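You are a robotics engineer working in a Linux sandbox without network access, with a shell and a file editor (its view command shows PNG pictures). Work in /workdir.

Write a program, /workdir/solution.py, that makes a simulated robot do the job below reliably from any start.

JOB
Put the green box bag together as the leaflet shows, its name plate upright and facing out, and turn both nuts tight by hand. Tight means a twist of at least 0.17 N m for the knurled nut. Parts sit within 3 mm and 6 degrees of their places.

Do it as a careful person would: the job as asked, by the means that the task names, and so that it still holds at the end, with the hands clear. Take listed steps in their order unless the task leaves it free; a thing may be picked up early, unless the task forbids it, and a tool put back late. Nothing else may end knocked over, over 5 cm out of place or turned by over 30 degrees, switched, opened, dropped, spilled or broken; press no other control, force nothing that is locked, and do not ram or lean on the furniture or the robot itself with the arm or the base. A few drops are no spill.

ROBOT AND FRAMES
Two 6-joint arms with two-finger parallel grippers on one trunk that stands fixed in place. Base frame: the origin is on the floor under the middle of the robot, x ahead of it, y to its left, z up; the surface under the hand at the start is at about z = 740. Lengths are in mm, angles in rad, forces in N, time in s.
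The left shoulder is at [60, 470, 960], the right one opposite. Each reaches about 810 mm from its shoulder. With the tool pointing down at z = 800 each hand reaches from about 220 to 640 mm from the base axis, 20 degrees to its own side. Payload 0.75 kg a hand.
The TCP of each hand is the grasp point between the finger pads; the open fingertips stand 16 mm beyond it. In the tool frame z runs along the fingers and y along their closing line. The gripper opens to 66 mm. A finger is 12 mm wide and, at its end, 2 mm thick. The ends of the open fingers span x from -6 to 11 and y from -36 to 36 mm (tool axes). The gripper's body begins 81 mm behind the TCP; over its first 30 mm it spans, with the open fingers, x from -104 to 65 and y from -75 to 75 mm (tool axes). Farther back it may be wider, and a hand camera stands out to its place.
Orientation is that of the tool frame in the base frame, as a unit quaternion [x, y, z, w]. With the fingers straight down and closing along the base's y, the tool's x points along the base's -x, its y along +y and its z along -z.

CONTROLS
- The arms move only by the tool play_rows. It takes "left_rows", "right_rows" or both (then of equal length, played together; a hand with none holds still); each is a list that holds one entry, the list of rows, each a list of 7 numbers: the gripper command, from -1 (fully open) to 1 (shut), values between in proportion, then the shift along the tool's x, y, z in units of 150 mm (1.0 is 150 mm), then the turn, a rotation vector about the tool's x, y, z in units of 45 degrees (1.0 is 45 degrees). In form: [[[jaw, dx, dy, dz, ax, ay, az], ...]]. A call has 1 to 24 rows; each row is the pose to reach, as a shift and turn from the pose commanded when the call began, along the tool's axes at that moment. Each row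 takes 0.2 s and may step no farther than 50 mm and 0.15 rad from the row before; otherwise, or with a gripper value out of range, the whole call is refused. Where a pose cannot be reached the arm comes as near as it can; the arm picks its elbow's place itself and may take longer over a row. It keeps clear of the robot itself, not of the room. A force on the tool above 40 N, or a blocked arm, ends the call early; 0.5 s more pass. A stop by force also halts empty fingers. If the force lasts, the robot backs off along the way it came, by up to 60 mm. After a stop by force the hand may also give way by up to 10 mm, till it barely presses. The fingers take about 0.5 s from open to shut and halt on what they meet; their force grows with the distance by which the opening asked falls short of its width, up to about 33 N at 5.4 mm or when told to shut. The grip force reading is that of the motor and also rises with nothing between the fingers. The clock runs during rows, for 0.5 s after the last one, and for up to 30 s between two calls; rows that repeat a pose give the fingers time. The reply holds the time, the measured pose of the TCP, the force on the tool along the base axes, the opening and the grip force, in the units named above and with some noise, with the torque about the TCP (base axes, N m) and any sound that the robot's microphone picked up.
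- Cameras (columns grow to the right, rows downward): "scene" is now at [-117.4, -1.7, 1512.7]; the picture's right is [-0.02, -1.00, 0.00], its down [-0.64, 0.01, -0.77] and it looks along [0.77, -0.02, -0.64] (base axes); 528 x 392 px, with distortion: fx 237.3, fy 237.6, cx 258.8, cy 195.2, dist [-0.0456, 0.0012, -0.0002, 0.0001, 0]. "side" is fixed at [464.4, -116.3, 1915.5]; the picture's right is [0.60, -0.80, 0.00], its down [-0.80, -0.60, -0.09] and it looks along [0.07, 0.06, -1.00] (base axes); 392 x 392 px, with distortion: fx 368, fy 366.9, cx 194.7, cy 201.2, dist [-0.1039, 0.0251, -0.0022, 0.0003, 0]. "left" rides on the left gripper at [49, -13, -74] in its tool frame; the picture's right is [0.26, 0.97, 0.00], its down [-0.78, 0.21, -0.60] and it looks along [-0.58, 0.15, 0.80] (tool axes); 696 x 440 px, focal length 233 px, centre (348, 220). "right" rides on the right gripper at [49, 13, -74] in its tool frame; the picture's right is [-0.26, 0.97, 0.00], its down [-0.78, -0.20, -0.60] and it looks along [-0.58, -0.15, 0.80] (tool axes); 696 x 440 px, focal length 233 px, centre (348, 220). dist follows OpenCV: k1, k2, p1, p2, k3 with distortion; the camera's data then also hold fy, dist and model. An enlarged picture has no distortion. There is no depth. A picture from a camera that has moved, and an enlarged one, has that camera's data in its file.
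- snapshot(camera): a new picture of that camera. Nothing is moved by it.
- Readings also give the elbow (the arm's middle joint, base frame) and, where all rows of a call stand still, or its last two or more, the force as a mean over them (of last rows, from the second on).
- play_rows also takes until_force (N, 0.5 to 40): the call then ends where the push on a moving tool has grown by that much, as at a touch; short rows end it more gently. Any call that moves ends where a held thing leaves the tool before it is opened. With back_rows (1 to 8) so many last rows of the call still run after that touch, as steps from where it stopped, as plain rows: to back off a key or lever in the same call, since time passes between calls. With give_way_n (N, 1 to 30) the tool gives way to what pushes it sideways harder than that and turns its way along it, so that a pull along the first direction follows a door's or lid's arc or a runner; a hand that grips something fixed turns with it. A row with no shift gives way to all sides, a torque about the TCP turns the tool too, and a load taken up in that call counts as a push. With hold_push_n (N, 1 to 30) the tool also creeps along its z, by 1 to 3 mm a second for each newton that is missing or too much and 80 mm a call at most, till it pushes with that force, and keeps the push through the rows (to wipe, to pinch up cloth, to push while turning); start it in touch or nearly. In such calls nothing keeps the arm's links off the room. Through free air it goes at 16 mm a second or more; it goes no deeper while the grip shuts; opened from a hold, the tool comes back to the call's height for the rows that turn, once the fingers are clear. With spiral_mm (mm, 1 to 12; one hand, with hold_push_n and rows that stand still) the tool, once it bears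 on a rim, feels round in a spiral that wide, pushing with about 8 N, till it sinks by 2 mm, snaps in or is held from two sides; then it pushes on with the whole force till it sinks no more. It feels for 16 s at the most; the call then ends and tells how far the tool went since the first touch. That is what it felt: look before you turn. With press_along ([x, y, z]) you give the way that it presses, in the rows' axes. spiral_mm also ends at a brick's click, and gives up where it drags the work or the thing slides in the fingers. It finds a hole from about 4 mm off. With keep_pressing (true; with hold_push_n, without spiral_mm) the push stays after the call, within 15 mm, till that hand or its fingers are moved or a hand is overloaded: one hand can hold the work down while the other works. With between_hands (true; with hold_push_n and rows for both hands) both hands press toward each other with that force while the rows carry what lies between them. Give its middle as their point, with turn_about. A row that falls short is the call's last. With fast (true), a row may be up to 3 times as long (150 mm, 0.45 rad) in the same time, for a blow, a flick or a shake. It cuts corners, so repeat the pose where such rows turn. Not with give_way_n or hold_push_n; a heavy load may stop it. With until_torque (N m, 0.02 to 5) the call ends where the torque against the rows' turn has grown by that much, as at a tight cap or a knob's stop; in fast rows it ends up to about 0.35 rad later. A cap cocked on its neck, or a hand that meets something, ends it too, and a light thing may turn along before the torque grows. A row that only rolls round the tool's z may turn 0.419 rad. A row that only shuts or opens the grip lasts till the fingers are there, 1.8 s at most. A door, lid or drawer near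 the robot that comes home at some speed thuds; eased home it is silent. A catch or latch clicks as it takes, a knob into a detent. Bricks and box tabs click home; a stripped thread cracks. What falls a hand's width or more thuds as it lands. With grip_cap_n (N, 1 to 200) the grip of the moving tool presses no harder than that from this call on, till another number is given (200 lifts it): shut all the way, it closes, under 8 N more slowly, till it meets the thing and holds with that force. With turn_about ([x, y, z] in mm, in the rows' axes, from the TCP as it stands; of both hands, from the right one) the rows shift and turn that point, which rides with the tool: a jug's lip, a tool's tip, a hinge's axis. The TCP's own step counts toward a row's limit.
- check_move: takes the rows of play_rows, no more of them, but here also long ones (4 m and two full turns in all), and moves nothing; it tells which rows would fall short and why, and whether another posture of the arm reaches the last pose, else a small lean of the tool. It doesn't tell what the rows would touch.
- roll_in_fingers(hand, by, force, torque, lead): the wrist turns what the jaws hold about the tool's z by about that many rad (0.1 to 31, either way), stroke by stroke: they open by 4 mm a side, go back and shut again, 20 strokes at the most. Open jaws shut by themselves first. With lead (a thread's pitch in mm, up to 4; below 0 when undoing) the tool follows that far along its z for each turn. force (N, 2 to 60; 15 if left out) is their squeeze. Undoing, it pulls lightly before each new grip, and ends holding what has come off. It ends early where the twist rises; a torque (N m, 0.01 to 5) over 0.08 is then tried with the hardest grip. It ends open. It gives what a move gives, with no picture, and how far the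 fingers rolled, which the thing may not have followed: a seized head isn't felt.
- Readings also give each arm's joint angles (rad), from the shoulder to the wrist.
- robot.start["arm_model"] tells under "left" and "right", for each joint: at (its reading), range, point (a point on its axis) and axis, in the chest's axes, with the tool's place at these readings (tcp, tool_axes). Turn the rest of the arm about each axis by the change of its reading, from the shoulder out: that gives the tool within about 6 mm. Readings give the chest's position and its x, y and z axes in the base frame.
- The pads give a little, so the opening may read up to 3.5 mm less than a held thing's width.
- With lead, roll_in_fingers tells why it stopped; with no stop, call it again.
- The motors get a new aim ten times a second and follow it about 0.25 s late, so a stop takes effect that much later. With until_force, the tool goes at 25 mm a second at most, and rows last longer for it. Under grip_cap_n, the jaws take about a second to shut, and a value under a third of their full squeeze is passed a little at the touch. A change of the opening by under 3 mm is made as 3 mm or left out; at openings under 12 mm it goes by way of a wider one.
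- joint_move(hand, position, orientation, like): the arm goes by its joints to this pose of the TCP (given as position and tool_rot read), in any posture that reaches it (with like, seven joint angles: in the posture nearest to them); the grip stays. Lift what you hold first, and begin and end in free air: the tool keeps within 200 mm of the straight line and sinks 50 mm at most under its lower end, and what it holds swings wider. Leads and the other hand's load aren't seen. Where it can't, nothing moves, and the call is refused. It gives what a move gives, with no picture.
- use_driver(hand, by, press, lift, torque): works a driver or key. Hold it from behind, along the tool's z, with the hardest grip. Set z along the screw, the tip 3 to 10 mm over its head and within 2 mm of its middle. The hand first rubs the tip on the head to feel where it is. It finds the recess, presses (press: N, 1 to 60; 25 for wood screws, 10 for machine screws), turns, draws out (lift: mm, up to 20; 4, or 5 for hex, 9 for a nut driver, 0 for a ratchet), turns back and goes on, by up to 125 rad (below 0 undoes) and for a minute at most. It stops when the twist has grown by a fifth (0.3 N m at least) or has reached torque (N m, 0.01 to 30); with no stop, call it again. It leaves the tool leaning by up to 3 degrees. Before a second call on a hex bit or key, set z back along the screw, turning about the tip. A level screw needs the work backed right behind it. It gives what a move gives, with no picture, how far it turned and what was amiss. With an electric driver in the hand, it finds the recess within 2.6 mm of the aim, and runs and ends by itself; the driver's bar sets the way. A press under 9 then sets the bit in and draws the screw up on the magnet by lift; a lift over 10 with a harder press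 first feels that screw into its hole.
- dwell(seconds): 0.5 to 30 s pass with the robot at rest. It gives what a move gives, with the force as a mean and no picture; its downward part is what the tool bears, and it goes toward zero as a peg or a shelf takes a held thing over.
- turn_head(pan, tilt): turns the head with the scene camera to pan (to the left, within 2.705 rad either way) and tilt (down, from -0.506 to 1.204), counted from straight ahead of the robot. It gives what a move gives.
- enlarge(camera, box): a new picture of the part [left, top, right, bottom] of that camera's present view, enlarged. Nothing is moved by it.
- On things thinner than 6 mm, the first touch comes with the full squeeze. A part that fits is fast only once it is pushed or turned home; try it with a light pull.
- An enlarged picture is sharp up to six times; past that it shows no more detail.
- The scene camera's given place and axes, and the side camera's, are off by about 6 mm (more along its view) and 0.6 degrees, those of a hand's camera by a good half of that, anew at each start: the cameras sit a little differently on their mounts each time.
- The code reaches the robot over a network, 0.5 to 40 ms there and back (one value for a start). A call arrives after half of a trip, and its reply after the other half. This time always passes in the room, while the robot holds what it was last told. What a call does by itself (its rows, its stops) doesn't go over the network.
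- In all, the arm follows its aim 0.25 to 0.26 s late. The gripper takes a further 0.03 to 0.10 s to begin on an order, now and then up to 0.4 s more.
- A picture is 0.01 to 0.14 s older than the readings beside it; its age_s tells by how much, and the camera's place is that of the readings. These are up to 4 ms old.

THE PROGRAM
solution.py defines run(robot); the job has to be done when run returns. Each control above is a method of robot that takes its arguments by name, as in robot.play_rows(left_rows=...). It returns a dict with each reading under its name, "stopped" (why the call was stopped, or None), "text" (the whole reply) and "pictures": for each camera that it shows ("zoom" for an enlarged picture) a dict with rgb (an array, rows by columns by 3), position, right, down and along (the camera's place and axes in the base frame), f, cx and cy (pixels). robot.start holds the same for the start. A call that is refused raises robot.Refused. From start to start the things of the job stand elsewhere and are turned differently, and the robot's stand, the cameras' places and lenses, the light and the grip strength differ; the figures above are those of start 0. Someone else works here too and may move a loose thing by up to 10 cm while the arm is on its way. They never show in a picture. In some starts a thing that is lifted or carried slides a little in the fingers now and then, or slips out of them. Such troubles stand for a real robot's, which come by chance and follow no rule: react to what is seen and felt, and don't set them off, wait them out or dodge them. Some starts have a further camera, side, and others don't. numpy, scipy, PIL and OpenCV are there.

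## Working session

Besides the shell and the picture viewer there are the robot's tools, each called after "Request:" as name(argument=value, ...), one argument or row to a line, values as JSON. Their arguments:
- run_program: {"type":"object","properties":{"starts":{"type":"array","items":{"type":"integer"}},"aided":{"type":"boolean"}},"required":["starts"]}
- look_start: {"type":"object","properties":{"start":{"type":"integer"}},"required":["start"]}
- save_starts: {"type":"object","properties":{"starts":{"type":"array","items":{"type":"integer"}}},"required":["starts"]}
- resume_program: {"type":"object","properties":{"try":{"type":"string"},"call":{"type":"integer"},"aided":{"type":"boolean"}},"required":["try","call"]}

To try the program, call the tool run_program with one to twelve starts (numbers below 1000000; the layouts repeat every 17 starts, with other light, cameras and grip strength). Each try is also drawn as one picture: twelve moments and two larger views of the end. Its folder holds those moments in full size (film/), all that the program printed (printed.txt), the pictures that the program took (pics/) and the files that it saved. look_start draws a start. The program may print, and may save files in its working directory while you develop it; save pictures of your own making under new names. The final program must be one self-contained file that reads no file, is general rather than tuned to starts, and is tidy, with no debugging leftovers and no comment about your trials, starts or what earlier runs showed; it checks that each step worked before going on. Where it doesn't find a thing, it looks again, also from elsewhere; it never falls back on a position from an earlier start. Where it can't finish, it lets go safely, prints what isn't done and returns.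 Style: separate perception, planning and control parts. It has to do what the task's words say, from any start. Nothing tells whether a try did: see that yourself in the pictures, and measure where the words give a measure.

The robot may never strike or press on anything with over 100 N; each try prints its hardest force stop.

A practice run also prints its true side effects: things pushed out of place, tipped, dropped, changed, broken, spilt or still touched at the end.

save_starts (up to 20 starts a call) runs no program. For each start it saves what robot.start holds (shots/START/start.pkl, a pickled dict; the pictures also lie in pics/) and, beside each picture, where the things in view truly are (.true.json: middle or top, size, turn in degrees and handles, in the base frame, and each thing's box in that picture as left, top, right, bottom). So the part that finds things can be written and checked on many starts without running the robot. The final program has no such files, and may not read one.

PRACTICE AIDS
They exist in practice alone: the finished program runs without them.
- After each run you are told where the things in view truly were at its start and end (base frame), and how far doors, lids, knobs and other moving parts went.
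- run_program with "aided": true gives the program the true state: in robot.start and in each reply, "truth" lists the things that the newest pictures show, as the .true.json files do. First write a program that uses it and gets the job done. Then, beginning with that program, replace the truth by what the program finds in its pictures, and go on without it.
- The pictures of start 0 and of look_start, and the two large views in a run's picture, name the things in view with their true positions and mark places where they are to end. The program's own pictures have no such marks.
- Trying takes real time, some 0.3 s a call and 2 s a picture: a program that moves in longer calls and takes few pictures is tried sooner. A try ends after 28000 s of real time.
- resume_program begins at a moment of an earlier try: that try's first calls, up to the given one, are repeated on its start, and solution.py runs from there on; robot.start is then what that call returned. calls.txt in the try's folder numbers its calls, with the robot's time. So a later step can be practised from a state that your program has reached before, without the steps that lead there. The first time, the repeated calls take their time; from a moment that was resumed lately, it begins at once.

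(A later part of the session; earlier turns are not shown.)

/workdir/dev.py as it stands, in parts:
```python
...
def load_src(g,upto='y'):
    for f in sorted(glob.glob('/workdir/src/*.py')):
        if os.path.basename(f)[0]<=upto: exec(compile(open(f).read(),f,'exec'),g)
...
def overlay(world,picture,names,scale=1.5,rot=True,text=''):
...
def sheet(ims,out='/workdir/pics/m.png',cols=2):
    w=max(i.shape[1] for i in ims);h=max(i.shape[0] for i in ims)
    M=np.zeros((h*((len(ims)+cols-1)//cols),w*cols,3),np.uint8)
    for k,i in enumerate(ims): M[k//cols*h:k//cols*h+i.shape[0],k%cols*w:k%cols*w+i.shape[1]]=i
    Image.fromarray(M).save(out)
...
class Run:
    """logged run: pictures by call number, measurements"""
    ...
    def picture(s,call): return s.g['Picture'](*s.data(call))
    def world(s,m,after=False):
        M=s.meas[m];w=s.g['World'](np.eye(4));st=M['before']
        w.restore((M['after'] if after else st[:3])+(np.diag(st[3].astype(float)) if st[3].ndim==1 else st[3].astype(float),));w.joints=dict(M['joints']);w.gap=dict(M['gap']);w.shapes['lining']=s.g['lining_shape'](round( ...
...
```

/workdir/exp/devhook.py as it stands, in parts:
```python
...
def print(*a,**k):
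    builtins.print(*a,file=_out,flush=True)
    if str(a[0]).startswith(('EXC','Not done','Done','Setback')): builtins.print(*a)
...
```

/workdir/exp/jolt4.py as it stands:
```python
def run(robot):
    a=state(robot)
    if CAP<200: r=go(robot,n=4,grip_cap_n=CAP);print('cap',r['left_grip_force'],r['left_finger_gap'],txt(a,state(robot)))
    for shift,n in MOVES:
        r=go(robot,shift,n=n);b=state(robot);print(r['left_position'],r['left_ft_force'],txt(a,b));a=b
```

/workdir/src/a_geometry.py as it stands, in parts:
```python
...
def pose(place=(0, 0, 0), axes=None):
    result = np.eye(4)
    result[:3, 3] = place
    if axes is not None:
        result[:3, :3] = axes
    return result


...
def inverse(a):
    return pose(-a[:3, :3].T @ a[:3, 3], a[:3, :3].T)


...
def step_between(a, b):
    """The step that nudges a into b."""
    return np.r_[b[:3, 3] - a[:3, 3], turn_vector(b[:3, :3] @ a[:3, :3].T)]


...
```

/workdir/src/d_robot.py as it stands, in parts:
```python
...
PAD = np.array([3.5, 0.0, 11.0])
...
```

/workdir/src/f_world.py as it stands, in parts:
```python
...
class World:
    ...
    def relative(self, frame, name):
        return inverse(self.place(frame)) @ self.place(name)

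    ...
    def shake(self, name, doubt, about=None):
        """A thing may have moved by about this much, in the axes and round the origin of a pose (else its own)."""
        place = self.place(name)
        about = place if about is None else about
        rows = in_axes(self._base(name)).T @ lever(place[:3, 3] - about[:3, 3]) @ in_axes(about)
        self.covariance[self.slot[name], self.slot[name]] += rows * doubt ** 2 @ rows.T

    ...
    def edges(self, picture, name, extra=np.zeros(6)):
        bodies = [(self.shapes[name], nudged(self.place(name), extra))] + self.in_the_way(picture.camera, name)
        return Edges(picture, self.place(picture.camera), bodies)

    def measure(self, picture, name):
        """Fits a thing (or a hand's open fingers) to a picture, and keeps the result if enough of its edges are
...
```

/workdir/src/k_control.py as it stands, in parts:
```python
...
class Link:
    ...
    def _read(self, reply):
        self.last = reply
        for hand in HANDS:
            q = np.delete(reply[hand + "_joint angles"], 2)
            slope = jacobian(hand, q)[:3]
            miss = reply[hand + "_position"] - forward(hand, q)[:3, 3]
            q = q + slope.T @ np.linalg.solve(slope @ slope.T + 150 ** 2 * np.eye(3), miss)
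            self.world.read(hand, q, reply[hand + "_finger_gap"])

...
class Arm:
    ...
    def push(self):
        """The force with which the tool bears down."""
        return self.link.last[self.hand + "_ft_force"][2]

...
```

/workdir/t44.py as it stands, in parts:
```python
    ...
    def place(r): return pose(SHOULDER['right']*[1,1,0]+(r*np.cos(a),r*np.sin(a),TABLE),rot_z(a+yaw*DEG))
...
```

```bash
cd /workdir && cat > t47.py <<'EOF'
from dev import *
load_src(globals(),'i')
R=Run('056_start508',globals());ims=[]
for c,m in ((79,83),):
  P=R.picture(c)
  for dbt in ([5,.5,5,.03,.15,.03],[5,.5,5,.08,.15,.08],[8,.5,8,.06,.15,.06],[8,1,8,.12,.15,.12],[3,.5,3,.1,.05,.1]):
    w=R.world(m);about=w.place('left')@pose(PAD);a=w.relative('left','lining')
    w.shake('lining',np.array(dbt),about);s=w.measure(P,'lining');b=w.relative('left','lining')
    D=pose(-PAD)@b@inverse(a)@pose(PAD)
    print(dbt,round(s,2),int(w.edges(P,'lining').extent),step_between(np.eye(4),D)*[1,1,1,57.3,57.3,57.3]);ims.append(overlay(w,P,['lining'],.65))
sheet(ims,cols=3)
for k in range(74,82): print(k,R.log[k][0],{a:R.log[k][2].get('left_'+a) for a in ('finger_gap','grip_force','ft_force','moment')})
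EOF
python3 t47.py
```

```text
[5, 0.5, 5, 0.03, 0.15, 0.03] 0.64 1872 [ 1.01 -0.1  -2.38 -0.09 -1.11 -0.07]
[5, 0.5, 5, 0.08, 0.15, 0.08] 0.65 1880 [ 1.   -0.09 -2.34 -0.09 -1.09 -0.07]
[8, 0.5, 8, 0.06, 0.15, 0.06] 0.64 1872 [ 1.01 -0.09 -2.38 -0.08 -1.11 -0.07]
[8, 1, 8, 0.12, 0.15, 0.12] 0.64 1872 [ 1.02 -0.09 -2.37 -0.09 -1.11 -0.07]
[3, 0.5, 3, 0.1, 0.05, 0.1] 0.65 1894 [ 0.99 -0.08 -2.29 -0.08 -1.08 -0.07]
74 play_rows {'finger_gap': 23.4, 'grip_force': 0.1, 'ft_force': [-5.6, 3.7, 0.2], 'moment': [-0.03, -0.06, -0.03]}
75 enlarge {'finger_gap': None, 'grip_force': None, 'ft_force': None, 'moment': None}
76 play_rows {'finger_gap': 23.4, 'grip_force': 0.0, 'ft_force': [-6.3, 3.3, -0.5], 'moment': [-0.06, -0.06, 0.03]}
77 play_rows {'finger_gap': 1.4, 'grip_force': 33.1, 'ft_force': [-3.7, 1.7, 1.4], 'moment': [0.04, -0.09, 0.0]}
78 play_rows {'finger_gap': 1.4, 'grip_force': 32.8, 'ft_force': [1.9, -0.9, -1.4], 'moment': [-0.05, -0.07, 0.01]}
79 enlarge {'finger_gap': None, 'grip_force': None, 'ft_force': None, 'moment': None}
80 play_rows {'finger_gap': 1.4, 'grip_force': 33.1, 'ft_force': [2.3, -1.5, -2.8], 'moment': [-0.07, -0.03, -0.01]}
81 play_rows {'finger_gap': 1.4, 'grip_force': 33.7, 'ft_force': [1.3, -0.6, -2.4], 'moment': [-0.08, -0.04, 0.02]}
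```

View /workdir/pics/m.png

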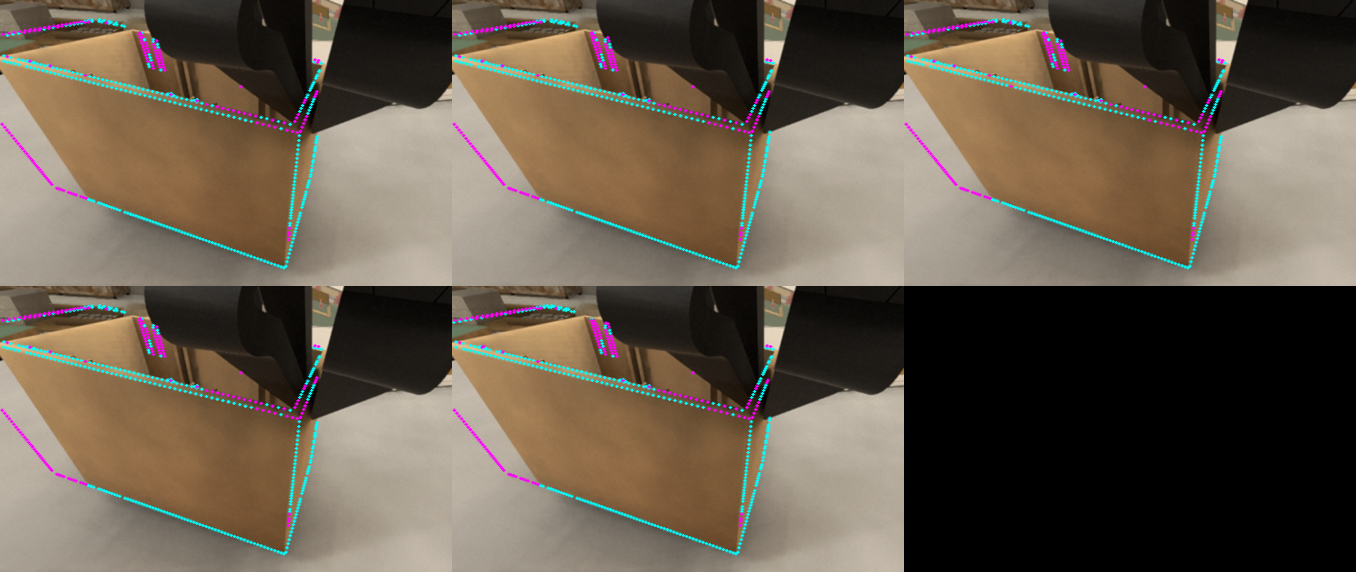

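```bash
cd /workdir && ls && cat mk.sh && wc -l src/* && cat src/h_eyes.py
```

```text
__pycache__
ba.py
bagcams.pkl
dev.py
e1.py
e2.py
e3.py
e4.py
e5.py
e6.py
ed.py
exp
k0.py
log.sh
mk.sh
mont.py
old
pics
res.py
runs
shots
solution.py
src
start0
t1.py
t10.py
t11.py
t12.py
t13.py
t14.py
t15.py
t16.py
t17.py
t18.py
t19.py
t2.py
t20.py
t21.py
t22.py
t23.py
t24.py
t25.py
t26.py
t27.py
t28.py
t29.py
t3.py
t30.py
t31.py
t32.py
t33.py
t34.py
t35.py
t36.py
t37.py
t38.py
t39.py
t4.py
t40.py
t41.py
t42.py
t43.py
t44.py
t45.py
t46.py
t47.py
t5.py
t6.py
t7.py
t8.py
t9.py
v.py
#!/bin/bash
# mk.sh LASTLETTER extra files...
u=$1; shift
fs=$(for f in src/*.py; do b=$(basename $f); [[ "${b:0:1}" < "$u" || "${b:0:1}" == "$u" ]] && echo $f; done)
cat $fs "$@" > solution.py; python3 -m py_compile solution.py
   116 src/a_geometry.py
   178 src/b_shapes.py
   248 src/c_parts.py
   105 src/d_robot.py
   151 src/e_edges.py
   268 src/f_world.py
   362 src/g_search.py
   221 src/h_eyes.py
   149 src/i_planning.py
   372 src/j_plans.py
   237 src/k_control.py
   432 src/l_hands.py
   346 src/m_job.py
  3185 total


# =============================================================================
# Perception: taking pictures and keeping the world up to date
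# =============================================================================

# How a thing may have moved unseen: a swing round the closing line of the fingers, and a doubt.
SLIDES = [(0.0, spread(3, 0, 0, 2)), (0.0, spread(18, 0, 0, 10))]
SLIPS = [(0.0, np.array([1.5, 0.3, 1.5, 0.02, 0.04, 0.02]))] + [
    (swing * DEG, np.array([5, 0.5, 5, 0.03, 0.15, 0.03])) for swing in (0, 22, -22, 44, -44, 66, -66, 88, -88)]


class Eyes:
    def __init__(self, link, world, pictures):
        self.link, self.world = link, world
        self.whole = {camera: Picture(camera, pictures[camera]) for camera in ("scene", *HANDS)}
        self.unread = {"plate"}

    def picture(self, camera, points=None, margin=8.0):
        """A new picture, enlarged as far as the points and a margin (mm) round them allow."""
        whole = self.whole[camera]
        eye = self.world.place(whole.camera)
        low, size = np.zeros(2), whole.size
        if points is not None:
            depth = apply(inverse(eye), points)[:, 2]
            pixels = whole.pixels(eye, points)
            seen = (depth > 20) & whole.holds(pixels, -60)
            if seen.any():
                border = (margin * whole.f / depth[seen])[:, None]
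                corners = np.clip([(pixels[seen] - border).min(0), (pixels[seen] + border).max(0)], 0, whole.size)
                size = whole.size * np.clip(((corners[1] - corners[0]) / whole.size).max(), 1 / 6, 1)
                low = np.clip(corners.mean(0) - size / 2, 0, whole.size - size)
        if size[0] > 0.9 * whole.size[0]:
            data = self.link.call("snapshot", camera=camera)["pictures"][camera]
        else:
            data = self.link.call("enlarge", camera=camera, box=np.r_[low, low + size].tolist())["pictures"]["zoom"]
        return Picture(camera, data, self.world.readings())

    def table_pictures(self):
        return [self.picture("scene", np.vstack([box((215, 790), ys, (TABLE,)), box((760,), ys, (TABLE + 90,))]), 0)
                for ys in ((-20, 520), (-520, 20))]

    def outline(self, names):
        return np.vstack([apply(place, shape.cloud) for shape, place in self.world.bodies(names)])

    # --- things whose place is known ------------------------------------------------------------------------

    def _track(self, picture, name):
        """Measures a thing. If it doesn't fit well where it was, it may have slid: on the table, or in the fingers."""
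        world, parent = self.world, self.world.parent[name]
        if parent in HANDS:
            slides, about = SLIPS, world.place(parent) @ pose(PAD)
        else:
            slides, about = () if parent == "bag" else SLIDES, pose(world.place(name)[:3, 3])
        spins = kind_of(name).is_round and abs(world.place(name)[:3, 2] @ about[:3, 2]) > 0.9
        proves_swing = 0.87 if name in NUTS else 0.72  # a nut is nearly a ball
        start = world.snapshot()
        share = world.measure(picture, name)
        best = share or 0.0, world.snapshot()
        for swing, slide in slides:
            if share is None or best[0] > (0.68 if swing else 0.8):
                break
            world.restore(start)
            world.local[name] = pose(PAD, rot_y(swing)) @ pose(-PAD) @ world.local[name]
            world.shake(parent if parent in STOCK else name, slide * [1, 1, 1, 1, 1, not spins], about)
            wider = world.measure(picture, name) or 0.0
            if wider > max(best[0] + 0.08, proves_swing if swing else 0.72 if best[0] >= ENOUGH_EDGES else 0.63):
                best = wider, world.snapshot()
        world.restore(best[1])
        return best[0] >= ENOUGH_EDGES

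    def _read(self, picture, name):
        """Tells which way round a part is from what its face shows, unless that is settled."""
        if name in self.unread:
            flip, settled = READERS[name](picture, self.world, name)
            if flip is not None:
                self.world.flip(name, flip)
            if settled:
                self.unread.remove(name)

    def _read_anew(self, name, pictures):
        if name in READERS:
            self.unread.add(name)
        for picture in pictures[::-1]:
            with self.world.as_in(picture):
                self._read(picture, name)

    def look(self, camera, names, points=None, also=()):
        """Measures the things, and in passing some more, in one picture; returns those that were seen."""
        doubt = max(np.sqrt(np.trace(self.world.doubt(camera + " camera", name)[:3, :3])) for name in names)
        picture = self.picture(camera, self.outline(names) if points is None else points, 6 + 3 * doubt)
        seen = {name for name in names if self._track(picture, name)}
        for name in seen:
            self._read(picture, name)
        return seen | {name for name in also if (self.world.measure(picture, name) or 0) >= ENOUGH_EDGES}

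    def height_in_bag(self, name, picture):
        """How far above its seat a picture shows a part; None if it doesn't show it there."""
        world = self.world
        with world.as_in(picture):
            self._track(picture, "bag")
            saved = world.snapshot()
            for up, tilt in ((1.5, 0.7), (9, 2)):
                world.put(name, SEATS[name], spread(0.7, up, tilt, 0.5), "bag")
                share, height = world.measure(picture, name) or 0.0, world.local[name][2, 3] - SEATS[name][2, 3]
                if share > 0.65 and -3 < height < fit_of(name).entry:
                    self._read_anew(name, [picture])
                    return height
        world.restore(saved)
        return None

    # --- things that stand somewhere on the table -----------------------------------------------------------

    def _confirm(self, camera, name, place):
        """Takes a closer picture of a guess, and keeps it if the edges bear it out."""
        world, saved = self.world, self.world.snapshot()
        world.put(name, place, spread(4, 0.1, 0.1, 0.1 if kind_of(name).is_round else 3))
        telling = list(world.load_of(name)) if name in STOCK else []
        if self.look(camera, [*telling, name]) & set(telling or [name]):
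            return True
        world.restore(saved)
        return False

    def _search(self, camera, pictures):
        """Searches some pictures of the table for all that isn't known and should be standing upright."""
        world = self.world
        for name in THINGS:
            if not world.knows(name) and not world.in_bag(name) and name not in world.upset:
                overview = Overview(pictures, world, world.things())
                any(self._confirm(camera, name, place) for place in guesses(overview, name, world.load_of(name)))

    def _gone(self, pictures, name):
        """The bag is checked by its edges, the mirror (which has no colour of its own) only from close by."""
        if name == "bag":
            return not self.look("scene", [name])
        others = [thing for thing in self.world.things() if thing not in (name, *self.world.load_of(name))]
        return name != "mirror" and Overview(pictures, self.world, others).score(self.world.bodies([name])) < 0.22

    def review_table(self):
        """Looks over the table with the scene camera, and searches for what has moved or is missing."""
        world, pictures = self.world, self.table_pictures()
        gone = [name for name in world.things() if world.parent[name] in (None, *STOCK) and self._gone(pictures, name)]
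        for name in {world.parent[name] or name for name in gone}:
            world.forget(name)
        self._search("scene", pictures)

    def look_about(self, hand):
        """Measures all that a hand's camera shows, which also teaches the arm's errors, and searches for the rest."""
        picture = self.picture(hand)
        for name in [hand, *self.world.things()]:
            if name not in STOCK:
                self.world.measure(picture, name)
        self._search(hand, [picture])
        return picture

    # --- things that may lie anyhow -------------------------------------------------------------------------

    def _pose_search(self, name, pictures):
        views = []
        for picture in pictures:
            with self.world.as_in(picture):
                views.append(Evidence(picture, self.world))
        return PoseSearch(name, views, apply(self.world.last_place[name], kind_of(name).shape.middle))

    def likely_spots(self, name, pictures):
        """Where the middle of a lost part may be, the likeliest first."""
        search = self._pose_search(name, pictures)
        places = search.best(3, by_middle=True)
        scores = search.score(places, 1.2)
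        return search.middles(places[scores > max(0.4 * scores.max(), 0.05)])

    def _fit_guess(self, name, pictures):
        """Fits a part to some pictures; returns the mean share of its edges that are there, and what else speaks
        for the fit: that it explains many edges, and that it cuts into nothing."""
        world, shares, extent, signs = self.world, [], 1.0, 0.0
        for picture in pictures[::-1]:
            with world.as_in(picture):
                share = world.measure(picture, name)
                if share is not None:
                    shares, extent = shares + [share], extent + share * world.edges(picture, name).extent
                signs += 0.15 * hole_shows(picture, world, name) if name in NUTS else 0.0
        others = self.outline([thing for thing in world.things() if thing != name] or [name])
        overlap = -kind_of(name).shape.distance(apply(inverse(world.place(name)), others), -2.0) - 2
        return np.mean(shares or [0.0]), signs + 0.15 * np.log(extent) - 0.05 * overlap

    def identify(self, name, pictures, least):
        """Makes out how a lost part lies from some close pictures; keeps the best fit if it is at least so good."""
        world, search = self.world, self._pose_search(name, pictures)
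        start = world.snapshot()
        best = -np.inf, 0.0, start
        for place, doubt, favour in search.guesses():
            world.restore(start)
            world.put(name, place, np.full(6, 1e-3))
            world.shake(name, doubt, pose(search.middles(place)))
            fit, signs = self._fit_guess(name, pictures)
            merit = fit + signs + favour + 0.2 * search.score(world.place(name)) / len(pictures) + 0.02 * place[2, 2]
            best = max(best, (merit, fit, world.snapshot()), key=lambda one: one[0])
        world.restore(best[2] if best[1] >= least else start)
        if world.knows(name):
            world.upset.discard(name)
            self._choose_flip(name, pictures)
            self._bed(name)
        return world.knows(name)

    def _bed(self, name):
        """A part that is found nearly flat on the table lies right on it."""
        place, shape = self.world.place(name), kind_of(name).shape
        faces = np.vstack([place[:3, :3].T, -place[:3, :3].T])
        top = faces[faces[:, 2].argmax()]
        flat = on_table(shape, nudged(place, np.r_[0, 0, 0, np.cross(top, UP)]))
        if top[2] > np.cos(3.5 * DEG) and abs(apply(flat, shape.middle)[2] - apply(place, shape.middle)[2]) < 3:
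            self.world.know(name, flat, spread(50, 0.3, 0.5, 50))

    def _choose_flip(self, name, pictures):
        """A flat part likely lies the way round that is nearest to how it was; its face may tell better."""
        world, kind = self.world, kind_of(name)
        if kind.is_flat:
            changes = inverse(world.last_place[name]) @ world.place(name) @ kind.flips
            likeness = np.trace(changes[:, :3, :3], axis1=1, axis2=2) + 2 * changes[:, 2, 2]
            world.flip(name, kind.flips[np.argmax(likeness - norm(changes[:, :3, 3]) / 60)])
        self._read_anew(name, pictures)
```

```bash
cd /workdir && cat src/k_control.py src/l_hands.py
```

```text
# =============================================================================
# Control: the arms
# =============================================================================

class Link:
    """Calls the robot, and hands each reply's readings to the world."""

    def __init__(self, robot, world):
        self.robot, self.world, self.last = robot, world, robot.start
        self._read(robot.start)

    def _read(self, reply):
        self.last = reply
        for hand in HANDS:
            q = np.delete(reply[hand + "_joint angles"], 2)
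            slope = jacobian(hand, q)[:3]
            miss = reply[hand + "_position"] - forward(hand, q)[:3, 3]
            q = q + slope.T @ np.linalg.solve(slope @ slope.T + 150 ** 2 * np.eye(3), miss)
            self.world.read(hand, q, reply[hand + "_finger_gap"])

    def call(self, control, **arguments):
        try:
            reply = getattr(self.robot, control)(**arguments)
        except self.robot.Refused as refusal:
            raise Setback(f"{control} was refused: {refusal}") from refusal
        if "left_joint angles" in reply:
            self._read(reply)
        return reply


class Arm:
    """The joints stop short of their command by their friction. That is made up for, and a pose is met best when
    every joint comes in from the same side each time."""

    FRICTION = np.array([2.3, 14, 4.5, 2.7, 2, 3.4]) / 1000
    RUN_UP = np.array([16, 20, 12, 22, 14, 22]) / 1000
    EASE_IN = (0.3, 0.55, 0.75, 0.88, 0.96, 1.0)
    FIRM_TOUCH = 15.0

    def __init__(self, link, world, hand):
        self.link, self.world, self.hand = link, world, hand
        self.command, self.opening = world.joints[hand], WIDEST
        self.sag, self.side = np.array([0, 18, 7, 0, 2, 0]) / 1000, np.ones(6)

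    @property
    def tool(self):
        return self.world.place(self.hand)

    @property
    def gap(self):
        return self.world.gap[self.hand]

    @property
    def push(self):
        """The force with which the tool bears down."""
        return self.link.last[self.hand + "_ft_force"][2]

    @property
    def twist(self):
        """The torque with which the wrist, pointing down, turns clockwise."""
        return self.link.last[self.hand + "_moment"][2]

    def _rows(self, commands):
        start = inverse(forward(self.hand, self.command))
        steps = [step_between(np.eye(4), start @ forward(self.hand, q)) for q in commands]
        jaw = 1 - 2 * self.opening / WIDEST
        return {self.hand + "_rows": [[[jaw, *(s[:3] / 150).tolist(), *(s[3:] / (45 * DEG)).tolist()] for s in steps]]}

    def _play(self, commands, **options):
        for first in range(0, len(commands), 24):
            part = commands[first:first + 24]
            reply = self.link.call("play_rows", **self._rows(part), **options)
            self.command = part[-1]
            if reply["stopped"] or np.abs(self.world.joints[self.hand] - self.command).max() > 0.15:
                self.command = self.world.joints[self.hand]
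                raise Setback(f"the {self.hand} arm was stopped: {reply['stopped']}")

    def _aim(self):
        """The joint angles that the present command is meant to give."""
        return self.command + self.sag - self.FRICTION * self.side

    def _commands(self, joints):
        """Commands that bring the joints to these angles one after another, in spite of sag and friction."""
        commands, before = [], self._aim()
        for q in joints:
            turning = (q - before) * self.side < -0.002
            self.side = np.where(turning, -self.side, self.side)
            before = np.where((q - before) * self.side > 0, q, before)
            commands.append(q - self.sag + self.FRICTION * self.side)
        return commands

    def _learn(self, rate):
        self.sag = self.sag + rate * (self.world.joints[self.hand] - self._aim())

    def _paced(self, path, pace):
        """Rows along a path of joint angles, starting and ending gently."""
        fine = np.vstack([np.linspace(a, b, int(np.abs(b - a).max() / 0.04) + 2) for a, b in zip(path, path[1:])])
        tools = [forward(self.hand, q) for q in fine]
        steps = np.array([step_between(a, b) for a, b in zip(tools, tools[1:])])
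        time = np.r_[0, np.cumsum(np.maximum(norm(steps[:, :3]), 290 * norm(steps[:, 3:])) / pace + 1e-9)]
        count = int(np.ceil(time[-1])) + 2
        rates = np.minimum(np.minimum(np.arange(1, count + 1), np.arange(count, 0, -1)), 3)
        rates = rates if 3 * time[-1] <= 1.05 * rates.sum() else np.insert(rates, count // 2, 3)
        at = np.cumsum(rates) / rates.sum() * time[-1]
        return list(np.array([np.interp(at, time, joint) for joint in fine.T]).T)

    def follow(self, path, pace=30.0, free=True, **options):
        self._play(self._commands(self._paced(path, pace)), **options)
        if free:
            self._learn(0.6)

    def line(self, *goals, pace=8.0, **options):
        """Goes straight to one pose after another."""
        start = self.world.tool_at(self.hand, self._aim())
        tools = [start]
        for a, b in zip((start, *goals), goals):
            step = step_between(a, b)
            count = int(max(norm(step[:3]), 200 * norm(step[3:])) / 15) + 1
            tools += [nudged(a, step * (k + 1) / count) for k in range(count)]
        self.follow([self.world.joints_for(self.hand, tool) for tool in tools], pace, free=False, **options)

    def _relax(self):
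        """Stops pushing on what the tool has met, but stays in touch."""
        self._play([self.command + self.world.joints[self.hand] - self._aim()] * 2)

    def sink(self, goal):
        """Goes straight to a pose, and makes up for it where the joints stop a little short without a touch."""
        along = unit(step_between(self.tool, goal)[:3])
        self.line(goal, pace=5)
        for _ in range(2):
            if 1.2 < step_between(self.tool, goal)[:3] @ along < 6 and self.push < 4.5:
                self._learn(0.8)
                self.line(goal, pace=5)
        if self.push > self.FIRM_TOUCH:
            self._relax()

    def lower(self, goal):
        """Goes straight down to a pose, or until what the hand holds bears on something. The joints' friction can
        feel like a touch, so only a second one is believed."""
        for _ in range(2):
            try:
                return self.line(goal, pace=3, until_force=self.FIRM_TOUCH)
            except Setback:
                self._relax()

    def move_by(self, way, pace):
        self.line(pose(way) @ self.world.tool_at(self.hand, self._aim()), pace=pace)

    def rise(self, by, pace=8.0):
        self.move_by(by * UP, pace)

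    def press(self, force, level):
        """Sinks in small steps until the tool is down at a level and pushes with a force; tells whether it does."""
        for _ in range(25):
            if self.push > force * (1 if self.tool[2, 3] < level + 2.5 else 2.5):
                return True
            self.rise(-1.5, 1.5)
        return False

    def rolled_to(self, angle):
        """The roll that brings the wrist to an angle from the middle of its range."""
        return angle + SIDE[self.hand] * self.command[5]

    def roll(self, angle, sink=0.0, step=0.14, **options):
        """Turns the tool about its own axis, sinking a little on the way; tells whether it got all the way round."""
        change = np.linalg.solve(jacobian(self.hand, self._aim()), [0, 0, -sink, 0, 0, 0])
        change[5] -= SIDE[self.hand] * angle
        count = int(abs(angle) / step) + 1
        commands = self.command + np.outer(np.arange(1, count + 1) / count, change)
        slack = (self.world.joints[self.hand] - self.command) * [1, 1, 1, 1, 1, 0]
        try:
            for part in np.array_split(commands, int(abs(angle) / 2.9) + 1):
                self._play(part, **options)
        except Setback:
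            self._play([self.command - slack])
            return False
        return True

    def unwind(self):
        """Takes the twist off the wrist."""
        self._play([np.r_[self.command[:5], self.world.joints[self.hand][5]]] * 2)

    def travel(self, goal):
        self.follow(Surroundings(self.world, self.hand).route(goal, max(self.gap, self.opening)))

    def get_clear(self):
        path = Surroundings(self.world, self.hand).way_out(self.gap)
        if len(path) > 1:
            self.follow(path, 10.0)

    def jump(self, q):
        """Goes by its joints through free air; this also tells the robot the command outright."""
        tool = forward(self.hand, q)
        self.link.call("joint_move", hand=self.hand, position=tool[:3, 3].tolist(),
                       orientation=Rotation.from_matrix(tool[:3, :3]).as_quat().tolist(),
                       like=np.insert(q, 2, 0).tolist())
        self.command = q

    def miss(self, goal, points, along):
        """How far points that ride on the tool are from where they should be: across a direction, and along it."""
        off = apply(self.tool, points) - apply(goal, points)
        return norm(off - np.outer(off @ along, along)).max(), np.abs(off @ along).max()

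    def settle(self, goal, points, along, tolerance, tries=10):
        """Comes in along a direction, again and again, until the points (tool frame) are where the goal has them."""
        q = self.world.joints_for(self.hand, goal)
        back = self.world.joints_for(self.hand, pose(-12 * along) @ goal)
        side = np.where(q - back < -0.003, -1.0, 1.0)
        run_up = back - side * self.RUN_UP
        for k in range(tries):
            self._play(self._commands(self._paced([self._aim(), back], 20) + [run_up]
                                      + [run_up + (q - run_up) * share for share in self.EASE_IN]))
            across, short = self.miss(goal, points, along)
            self._learn(0.85 if across > 2 or short > 3 else 0.4)
            if max(across / tolerance, short / 1.2) < 1 + 0.1 * k:
                return True
        return False

    def pause(self):
        self._play([self.command] * 3)

    def let_fingers_settle(self):
        for _ in range(5):
            before = self.gap
            self.pause()
            if abs(self.gap - before) < 0.5:
                return

    def open_to(self, opening):
        self.opening = min(opening, WIDEST)
        self.pause()

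    def shut(self, force):
        self.opening = 0.0
        self._play([self.command] * 5, grip_cap_n=force)


# =============================================================================
# Control: what a hand does with a part
# =============================================================================

HOME = {hand: backward(hand, pose((200, 620 * side, 1050), pointing_down(0.3 * side))) for hand, side in SIDE.items()}
GENTLE_GRIP, TURNING_GRIP, FULL_GRIP = 9, 15, 200


class Hand:
    def __init__(self, link, world, eyes, name):
        self.link, self.world, self.eyes, self.name = link, world, eyes, name
        self.arm, self.part, self.grip = Arm(link, world, name), None, None

    def at_home(self):
        return np.abs(self.world.joints[self.name] - HOME[self.name]).max() < 0.1

    def park(self):
        if not self.at_home():
            self.arm.travel(self.world.tool_at(self.name, HOME[self.name]))
            self.arm.jump(HOME[self.name])

    def tool_for(self, place):
        """The tool's pose that has the held part at a place."""
        return place @ self.world.relative(self.part, self.name)

    def underside(self):
        """The held part's lower corners, in the tool frame."""
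        shape = kind_of(self.part).shape
        return apply(self.world.relative(self.name, self.part), box(*zip(shape.low[:2], shape.high[:2]), (0,)))

    def slip(self):
        """How far (mm, rad) the held part is from where the grip has it."""
        step = step_between(self.grip.tool @ pose(PAD), self.world.relative(self.part, self.name) @ pose(PAD))
        return norm(step[:3]), norm(step[3:])

    def present_grip(self):
        return self.grip.slid_to(self.world.relative(self.part, self.name))

    def see(self, name, also=()):
        if name not in self.eyes.look(self.name, [name], also=also):
            raise Setback(f"the {self.name} hand doesn't see the {name}")

    def holds(self, grip):
        return max(grip.width - 4.5 - 10 * grip.pinch.soft, 1) < self.arm.gap < grip.width + 2.5

    def is_empty(self):
        return self.arm.gap <= 1

    def check_hold(self):
        if self.is_empty():
            raise Setback(f"the {self.part} has slipped out of the {self.name} hand")
        if self.slip()[1] > 20 * DEG:
            raise Setback(f"the {self.part} isn't held the way that was planned")

    def _check_load(self):
        """The bag is too big to be seen by the hand that holds it."""
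        if not self.is_empty() and self.part != "bag":
            self.eyes.look(self.name, [self.part])
        self.check_hold()

    def _lift(self):
        """How high a part is lifted before it goes anywhere; the bag droops in the fingers."""
        return LIFT + (22 if self.part == "bag" else 4)

    def _note_hold(self, part, grip):
        """The pads have centred the part and squared it up."""
        frame = self.world.relative(self.name, part) @ grip.pinch.frame
        across = frame[:3, 1] * np.sign(frame[1, 1])
        squared = pose(frame[:3, 3] * [1, 0, 1], turn(np.cross(across, Y)) @ frame[:3, :3])
        self.part, self.grip = part, grip
        self.world.put(part, squared @ inverse(grip.pinch.frame), np.full(6, 1e-3), self.name)
        self.world.shake(part, np.array([1.2, 0.4, 1.0, 0.015, 0.025, 0.015]), self.arm.tool @ pose(PAD))
        if grip.pinch.soft:
            self.world.shapes[part] = lining_shape(round(2 * self.arm.gap + 2) / 2)

    def _watch(self, part, planned):
        """Makes sure that a part is still about where it was planned for."""
        if not self.eyes.look(self.name, [part]):
            self.world.miss(part)
            raise Setback(f"the {self.name} hand doesn't see the {part}")
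        step = step_between(planned, self.world.place(part))
        if norm(step[:3]) > 12 or norm(step[3:]) > 20 * DEG:
            raise Setback(f"the {part} isn't where it was")

    def _reach_round(self, part, grip):
        """Brings the open fingers round a part by sight; returns the tool's pose there."""
        world, arm, planned = self.world, self.arm, self.world.place(part)

        def tool(back=0.0):
            return backed(gripping_pose(kind_of(part).shape, world.place(part), grip), back)

        stand_off, along = tool(grip.depth + STAND_OFF), tool()[:3, 2]
        arm.open_to(WIDEST if Surroundings(world, self.name).finger_room(stand_off, WIDEST) > 6 else grip.opening)
        arm.travel(stand_off)
        self._watch(part, planned)
        arm.open_to(grip.opening)
        for _ in range(3):
            arm.settle(tool(grip.depth + 4), FINGER_TIP[:4], along, 0.8)
            self._watch(part, planned)
            miss = arm.miss(tool(grip.depth + 4), FINGER_TIP[:4], along)[0]
< truncated lines 340-350 >
...holds(grip):
            self.arm.open_to(grip.opening)
            self.withdraw(part)
            self.world.lose(part)
            raise Setback(f"the {self.name} hand gets no proper hold of the {part}")
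        self._note_hold(part, grip)
        self.arm.line(raised(tool, self._lift()), pace=6)
        self._check_load()

    def release(self, opening):
        self.arm.open_to(opening)
        self.world.shapes[self.part], self.part = kind_of(self.part).shape, None

    def withdraw(self, part):
        """Rises until the fingers are clear of a part; a finger that is under it is drawn out first."""
        shape = kind_of(part).shape
        if abs(self.arm.tool[2, 1]) > 0.25:
            depth = depth_in(shape, self.world.relative(part, self.name), self.arm.gap)
            self.arm.line(backed(self.arm.tool, depth + 15))
        top = apply(self.world.place(part), shape.hull)[:, 2].max()
        tips = apply(self.arm.tool, fingertips(self.arm.gap))[:, 2].min()
        self.arm.line(raised(self.arm.tool, max(top - tips, 0) + 20))
        self.arm.open_to(WIDEST)

    def set_down(self, goal):
        """Lowers the held part onto the table. Unless it stands upright there, it has to be looked for anew."""
        world, part = self.world, self.part
        self.arm.travel(self.tool_for(raised(goal, self._lift())))
        self._check_load()
        self.arm.settle(self.tool_for(raised(goal, self._lift() - 25)), self.underside(), -UP, 2.0, tries=4)
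        self.arm.lower(self.tool_for(raised(goal, -1.5)))
        place = world.place(part)
        self.release(self.grip.parting)
        if is_upright(goal):
            place = pose((*place[:2, 3], TABLE), rot_z(yaw_of(place)))
        world.put(part, place, spread(2.5, 0.1, 0.1, 1.5))
        self.withdraw(part)
        if not is_upright(goal) or not self.eyes.look(self.name, [part]):
            world.lose(part)

    def _point_at(self, tool):
        """Brings the shut fingertips to just above a pose."""
        self.arm.shut(GENTLE_GRIP)
        self.arm.travel(raised(tool, 45))
        self.arm.settle(raised(tool, 25), FINGER_TIP[:4], -UP, 1.0, tries=5)
        self.arm.sink(raised(tool, 5))

    def press_on(self, part, force):
        """Presses on a part's top, and stays there."""
        touch = pressing_pose(self.world, self.name, part, apply(self.world.place(part), fit_of(part).top))
        if not touch.hand:
            raise Setback(f"the {self.name} hand has no room to press on the {part}")
        self._point_at(touch.goal)
        if not self.arm.press(force, touch.goal[2, 3]):
            raise Setback(f"the {self.name} hand doesn't meet the {part}")

    def push(self, part, tool, way):
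        """Pushes or draws a part over the table with shut fingertips. Where it ends has to be looked for."""
        self._point_at(tool)
        self.arm.rise(-5, 3)
        self.arm.move_by(way, 5)
        self.arm.move_by(45 * UP - 8 * unit(way), 8)
        self.world.lose(part)
        self.arm.open_to(WIDEST)
        self.park()

    def steady_bag(self, nut):
        """Takes hold of the bag by its handle, on the side that is far from a nut."""
        cost, tool = steadying_pose(self.world, self.name, nut)
        if cost == np.inf:
            raise Setback(f"the {self.name} hand has no room to hold the bag")
        aim = inverse(self.world.place("handle")) @ tool
        self.arm.open_to(WIDEST)
        self.arm.travel(raised(tool, 50))
        self.see("handle", also=["bag"])
        self.arm.settle(raised(self.world.place("handle") @ aim, 12), FINGER_TIP[:4], -UP, 1.0, tries=5)
        self.arm.sink(self.world.place("handle") @ aim)
        self.arm.shut(GENTLE_GRIP)
        if not 8 < self.arm.gap < 17:
            raise Setback(f"the {self.name} hand has no proper hold of the handle")

    def back_off(self):
        """After a setback: gets clear of things. A part that has left the fingers counts as lost."""
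        if self.part:
            self.arm.let_fingers_settle()
            if not self.is_empty():
                return self.arm.get_clear()
            self.world.lose(self.part)
            self.release(8.0)
        elif self.arm.opening == 0 and not self.is_empty():
            self.arm.open_to(self.arm.gap + 12)
        self.park()
        self.arm.open_to(WIDEST)


# =============================================================================
# Control: putting a part in
# =============================================================================

class Insertion:
    """Brings the part that a hand holds to its seat."""

    def __init__(self, hand, turned):
        self.hand, self.arm, self.world, self.eyes = hand, hand.arm, hand.world, hand.eyes
        self.part, self.fit, self.turned = hand.part, fit_of(hand.part), turned

    def tool(self, height):
        return self.hand.tool_for(raised(seat_of(self.world, self.part), height) @ self.turned)

    def height(self):
        """How far the held part is above its seat."""
        return apply(inverse(seat_of(self.world, self.part)) @ self.arm.tool, self.hand.underside())[:, 2].mean()

    def _look(self):
        """Measures the held part and what it goes into; returns what was seen."""
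        shape = kind_of(self.part).shape
        mouth = apply(raised(seat_of(self.world, self.part), self.fit.entry),
                      box(*zip(shape.low[:2] - 15, shape.high[:2] + 15), (0,)))
        points = np.vstack([self.eyes.outline([self.part]), mouth])
        names = list(dict.fromkeys(["bag", *self.fit.hosts, self.part]))
        return self.eyes.look("scene", names, points) | self.eyes.look(self.hand.name, names, points)

    def sight(self):
        self.hand.check_hold()
        seen = self._look()
        self.hand.check_hold()
        if "bag" not in seen:
            self.world.miss("bag")
        if not {self.part, "bag"} <= seen:
            raise Setback(f"the {self.part} and the bag are not both in sight")

    def line_up(self, stages):
        """Brings the held part to the first of some tool poses by sight, coming in toward the second."""
        for _ in range(4):
            start, end = stages()[:2]
            along = unit(step_between(start, end)[:3])
            self.arm.settle(start, self.hand.underside(), along, 0.6)
            self.sight()
            across, short = self.arm.miss(stages()[0], self.hand.underside(), along)
            if across < 0.9 and short < 1.6:
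                break
        if across > 3:
            raise Setback(f"the {self.part} can't be lined up with its place")

    def after_touch(self):
        self.world.shake("bag", spread(0.8, 0, 0, 0.3))
        self.world.shake(self.part, np.array([0.3, 0.1, 0.3, 0.005, 0.015, 0.005]), self.arm.tool @ pose(PAD))

    def _stages(self, corner):
        seat = seat_of(self.world, self.part)
        return [self.hand.tool_for(seat @ stage) for stage in lead_in(self.part, self.turned, corner)]

    def _steadiness(self, corner):
        """A stroke is steadiest when the shoulder keeps sinking and the elbow is well bent."""
        first, last = (self.world.joints_for(self.hand.name, tool) for tool in self._stages(corner)[:2])
        return (np.clip((last[1] - first[1]) / 0.01, -1, 0.5) + 2 * min(first[2], 1.0)
                + 20 * min(room_in_joints(first), room_in_joints(last), 0.05))

    def _sinks_to(self, tool, pace, slack):
        self.arm.line(tool, pace=pace)
        corners = self.hand.underside()
        return (apply(self.arm.tool, corners) - apply(tool, corners))[:, 2].mean() < slack

    def _engage(self):
        """Brings the part a little way in; tells whether it went."""
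        corner = max(box(BOTH, BOTH, (0,))[:, :2], key=self._steadiness)
        self.line_up(lambda: self._stages(corner))
        went = all(self._sinks_to(tool, 1.5, 4.0) for tool in self._stages(corner)[1:])
        self.after_touch()
        if went:
            self.sight()
        return went and self.height() < lead_in(self.part, self.turned, corner)[-1][2, 3] + 4.5

    def _slide_home(self):
        """Takes the part down as far as the fingers have room; tells whether it went."""
        last = Planner(self.world, self.part).release_height(self.hand.name, self.tool(0), self.hand.grip.parting)
        last = self.fit.entry / 3 if last is None else last
        heights = np.arange(last, max(self.fit.entry - 25, last + 1), 22)[::-1]
        return all(self._sinks_to(self.tool(height), 5, 6.0) for height in heights)

    def run(self):
        hand = self.hand
        self.arm.travel(self.tool(self.fit.entry + 20))
        for _ in range(4):
            self.sight()
            if self._engage() and self._slide_home():
                hand.release(hand.grip.parting)
                self.world.put(self.part, SEATS[self.part], spread(0.7, 1.5, 0.7, 0.5), "bag")
                return hand.withdraw(self.part)
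            self.after_touch()
            self.arm.line(self.tool(self.fit.entry + 15))
        raise Setback(f"the {self.part} doesn't go in")


# =============================================================================
# Control: the nuts
# =============================================================================

STROKE, NUT_OPENING = 5.6, 37.0
STROKE_SINKS = THREAD_PITCH * STROKE / (2 * np.pi)
SNUG, ENOUGH_TWIST, TIGHT = 0.08, 0.22, 0.34  # N m as read, of which about 0.03 is the wrist's own friction


def wound_back(world, hand, tool):
    """The turn about the upright that puts the wrist, with the tool pointing down, at the start of a stroke."""
    return pose(axes=rot_z(STROKE / 2 - SIDE[hand] * world.joints_for(hand, tool)[5]))


class ThreadStart(Insertion):
    """Sets the nut that a hand holds on its stud, and gives it its first turn. A light grip softens the jolt that the
    bag gets as the thread catches."""

    def _takes(self):
        self.arm.shut(GENTLE_GRIP)
        self.line_up(lambda: [self.tool(self.fit.entry + 3), self.tool(0)])
        self.arm.line(self.tool(self.fit.entry - 4), pace=1.5)
        turned = self.height() < self.fit.entry - 0.3 and self.arm.roll(STROKE, STROKE_SINKS, until_torque=SNUG)
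        self.after_touch()
        self.hand.check_hold()
        return turned and {self.part, "bag"} <= self._look() and self.height() < self.fit.entry - 1.3

    def run(self):
        self.turned = self.turned @ wound_back(self.world, self.hand.name, self.tool(0))
        self.arm.travel(self.tool(self.fit.entry + 20))
        for _ in range(3):
            self.sight()
            if self._takes():
                height = self.height()
                self.arm.rise(3)
                self.hand.release(NUT_OPENING)
                return self.world.put(self.part, raised(SEATS[self.part], height), spread(0.3, 1, 0.3, 0.1), "bag")
            self.arm.shut(FULL_GRIP)
            self.arm.roll(self.arm.rolled_to(-STROKE / 2), -STROKE_SINKS)
            self.arm.line(self.tool(self.fit.entry + 15))
        raise Setback(f"the thread doesn't take the {self.part}")


class NutTurning:
    """Turns a nut that is on its stud."""

    def __init__(self, hand, nut):
        self.hand, self.nut, self.arm, self.world = hand, nut, hand.arm, hand.world
        self.light, self.firm = (Grip(kind_of(nut).shape, kind_of(nut).pinches[0], 0.0, False, on_axis)
                                 for on_axis in (True, False))

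    def _tool(self, grip):
        place = self.world.place(self.nut)
        return place @ wound_back(self.world, self.hand.name, place @ grip.tool) @ grip.tool

    def _look(self):
        """Brass hardly shows on brass; the nut's place also follows from the parts round it."""
        self.world.shake("bag", spread(1.5, 0, 0, 0.7))
        near = [self.nut.replace("nut", "washer"), "handle", "rim"]
        if not self.hand.eyes.look(self.hand.name, [self.nut], also=near):
            self.hand.see("bag")

    def _get_round(self, grip):
        """Brings the open fingers down round the nut."""
        self.arm.open_to(NUT_OPENING)
        self.arm.settle(raised(self._tool(grip), 22), FINGER_TIP[:4], -UP, 1.0)
        self.arm.sink(self._tool(grip))

    def come(self):
        if self.hand.at_home():
            self.arm.travel(raised(self._tool(self.firm), 45))
            self._look()
            self._get_round(self.firm)

    def _take_anew(self, grip, force, aside, deeper):
        """Opens, winds the wrist back, and takes the nut by its knurl, within so much aside and so much deeper."""
        self.arm.open_to(NUT_OPENING)
        self.arm.roll(self.arm.rolled_to(-STROKE / 2), step=0.41)
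        for attempt in range(4):
            self._look()
            x, y, z = (inverse(self.arm.tool) @ self._tool(grip))[:3, 3]
            if abs(x) < aside + 0.5 * attempt and abs(y) < 3.5 and -deeper < z < 2.5:
                self.arm.shut(force)
                break
            self._get_round(grip)
        if not self.hand.holds(grip):
            self.world.miss(self.nut)
            raise Setback(f"the {self.hand.name} hand gets no proper hold of the {self.nut}")

    def _let_go(self):
        self.arm.open_to(NUT_OPENING)
        self.hand.withdraw(self.nut)

    def run_down(self):
        """Turns the nut lightly, stroke by stroke, until it bears on its washer."""
        self.come()
        for _ in range(12):
            self._take_anew(self.light, TURNING_GRIP, 3.0, 5.5)
            free = self.arm.roll(STROKE, STROKE_SINKS, until_torque=SNUG)
            self.world.local[self.nut] = raised(self.world.local[self.nut], -STROKE_SINKS * (1 if free else 0.5))
            self.world.shake(self.nut, spread(0, 0.4, 0, 0))
            if not free and self.world.local[self.nut][2, 3] < SEATS[self.nut][2, 3] + 2.8:
                return self._let_go()
        raise Setback(f"the {self.nut} doesn't run down")

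    def _turn_firmly(self):
        """Turns on in small steps until the nut is tight or the fingers slip; returns the twists on the way."""
        self._take_anew(self.firm, FULL_GRIP, 1.3, 3.8)
        twists, turned = [0.0], 0.0
        while turned < 1.2 and twists[-1] < TIGHT and (max(twists) < ENOUGH_TWIST or twists[-1] > max(twists) - 0.1):
            step = 0.035 if twists[-1] > 0.13 else 0.07
            self.arm.roll(step)
            twists, turned = twists + [self.arm.twist], turned + step
        self.arm.unwind()
        return np.array(twists)

    def tighten(self):
        """The twist may rise and fall before the nut is home, so only a high one is believed at once. A grip that is
        too weak for that has to give enough twist several times over."""
        stalls = 0
        for _ in range(14):
            twists = self._turn_firmly()
            stalls = stalls + 1 if (twists[1:] + twists[:-1]).max() / 2 >= ENOUGH_TWIST else 0
            if twists[-1] >= TIGHT or stalls == 4:
                return self._let_go()
        raise Setback(f"the {self.nut} doesn't get tight")
```

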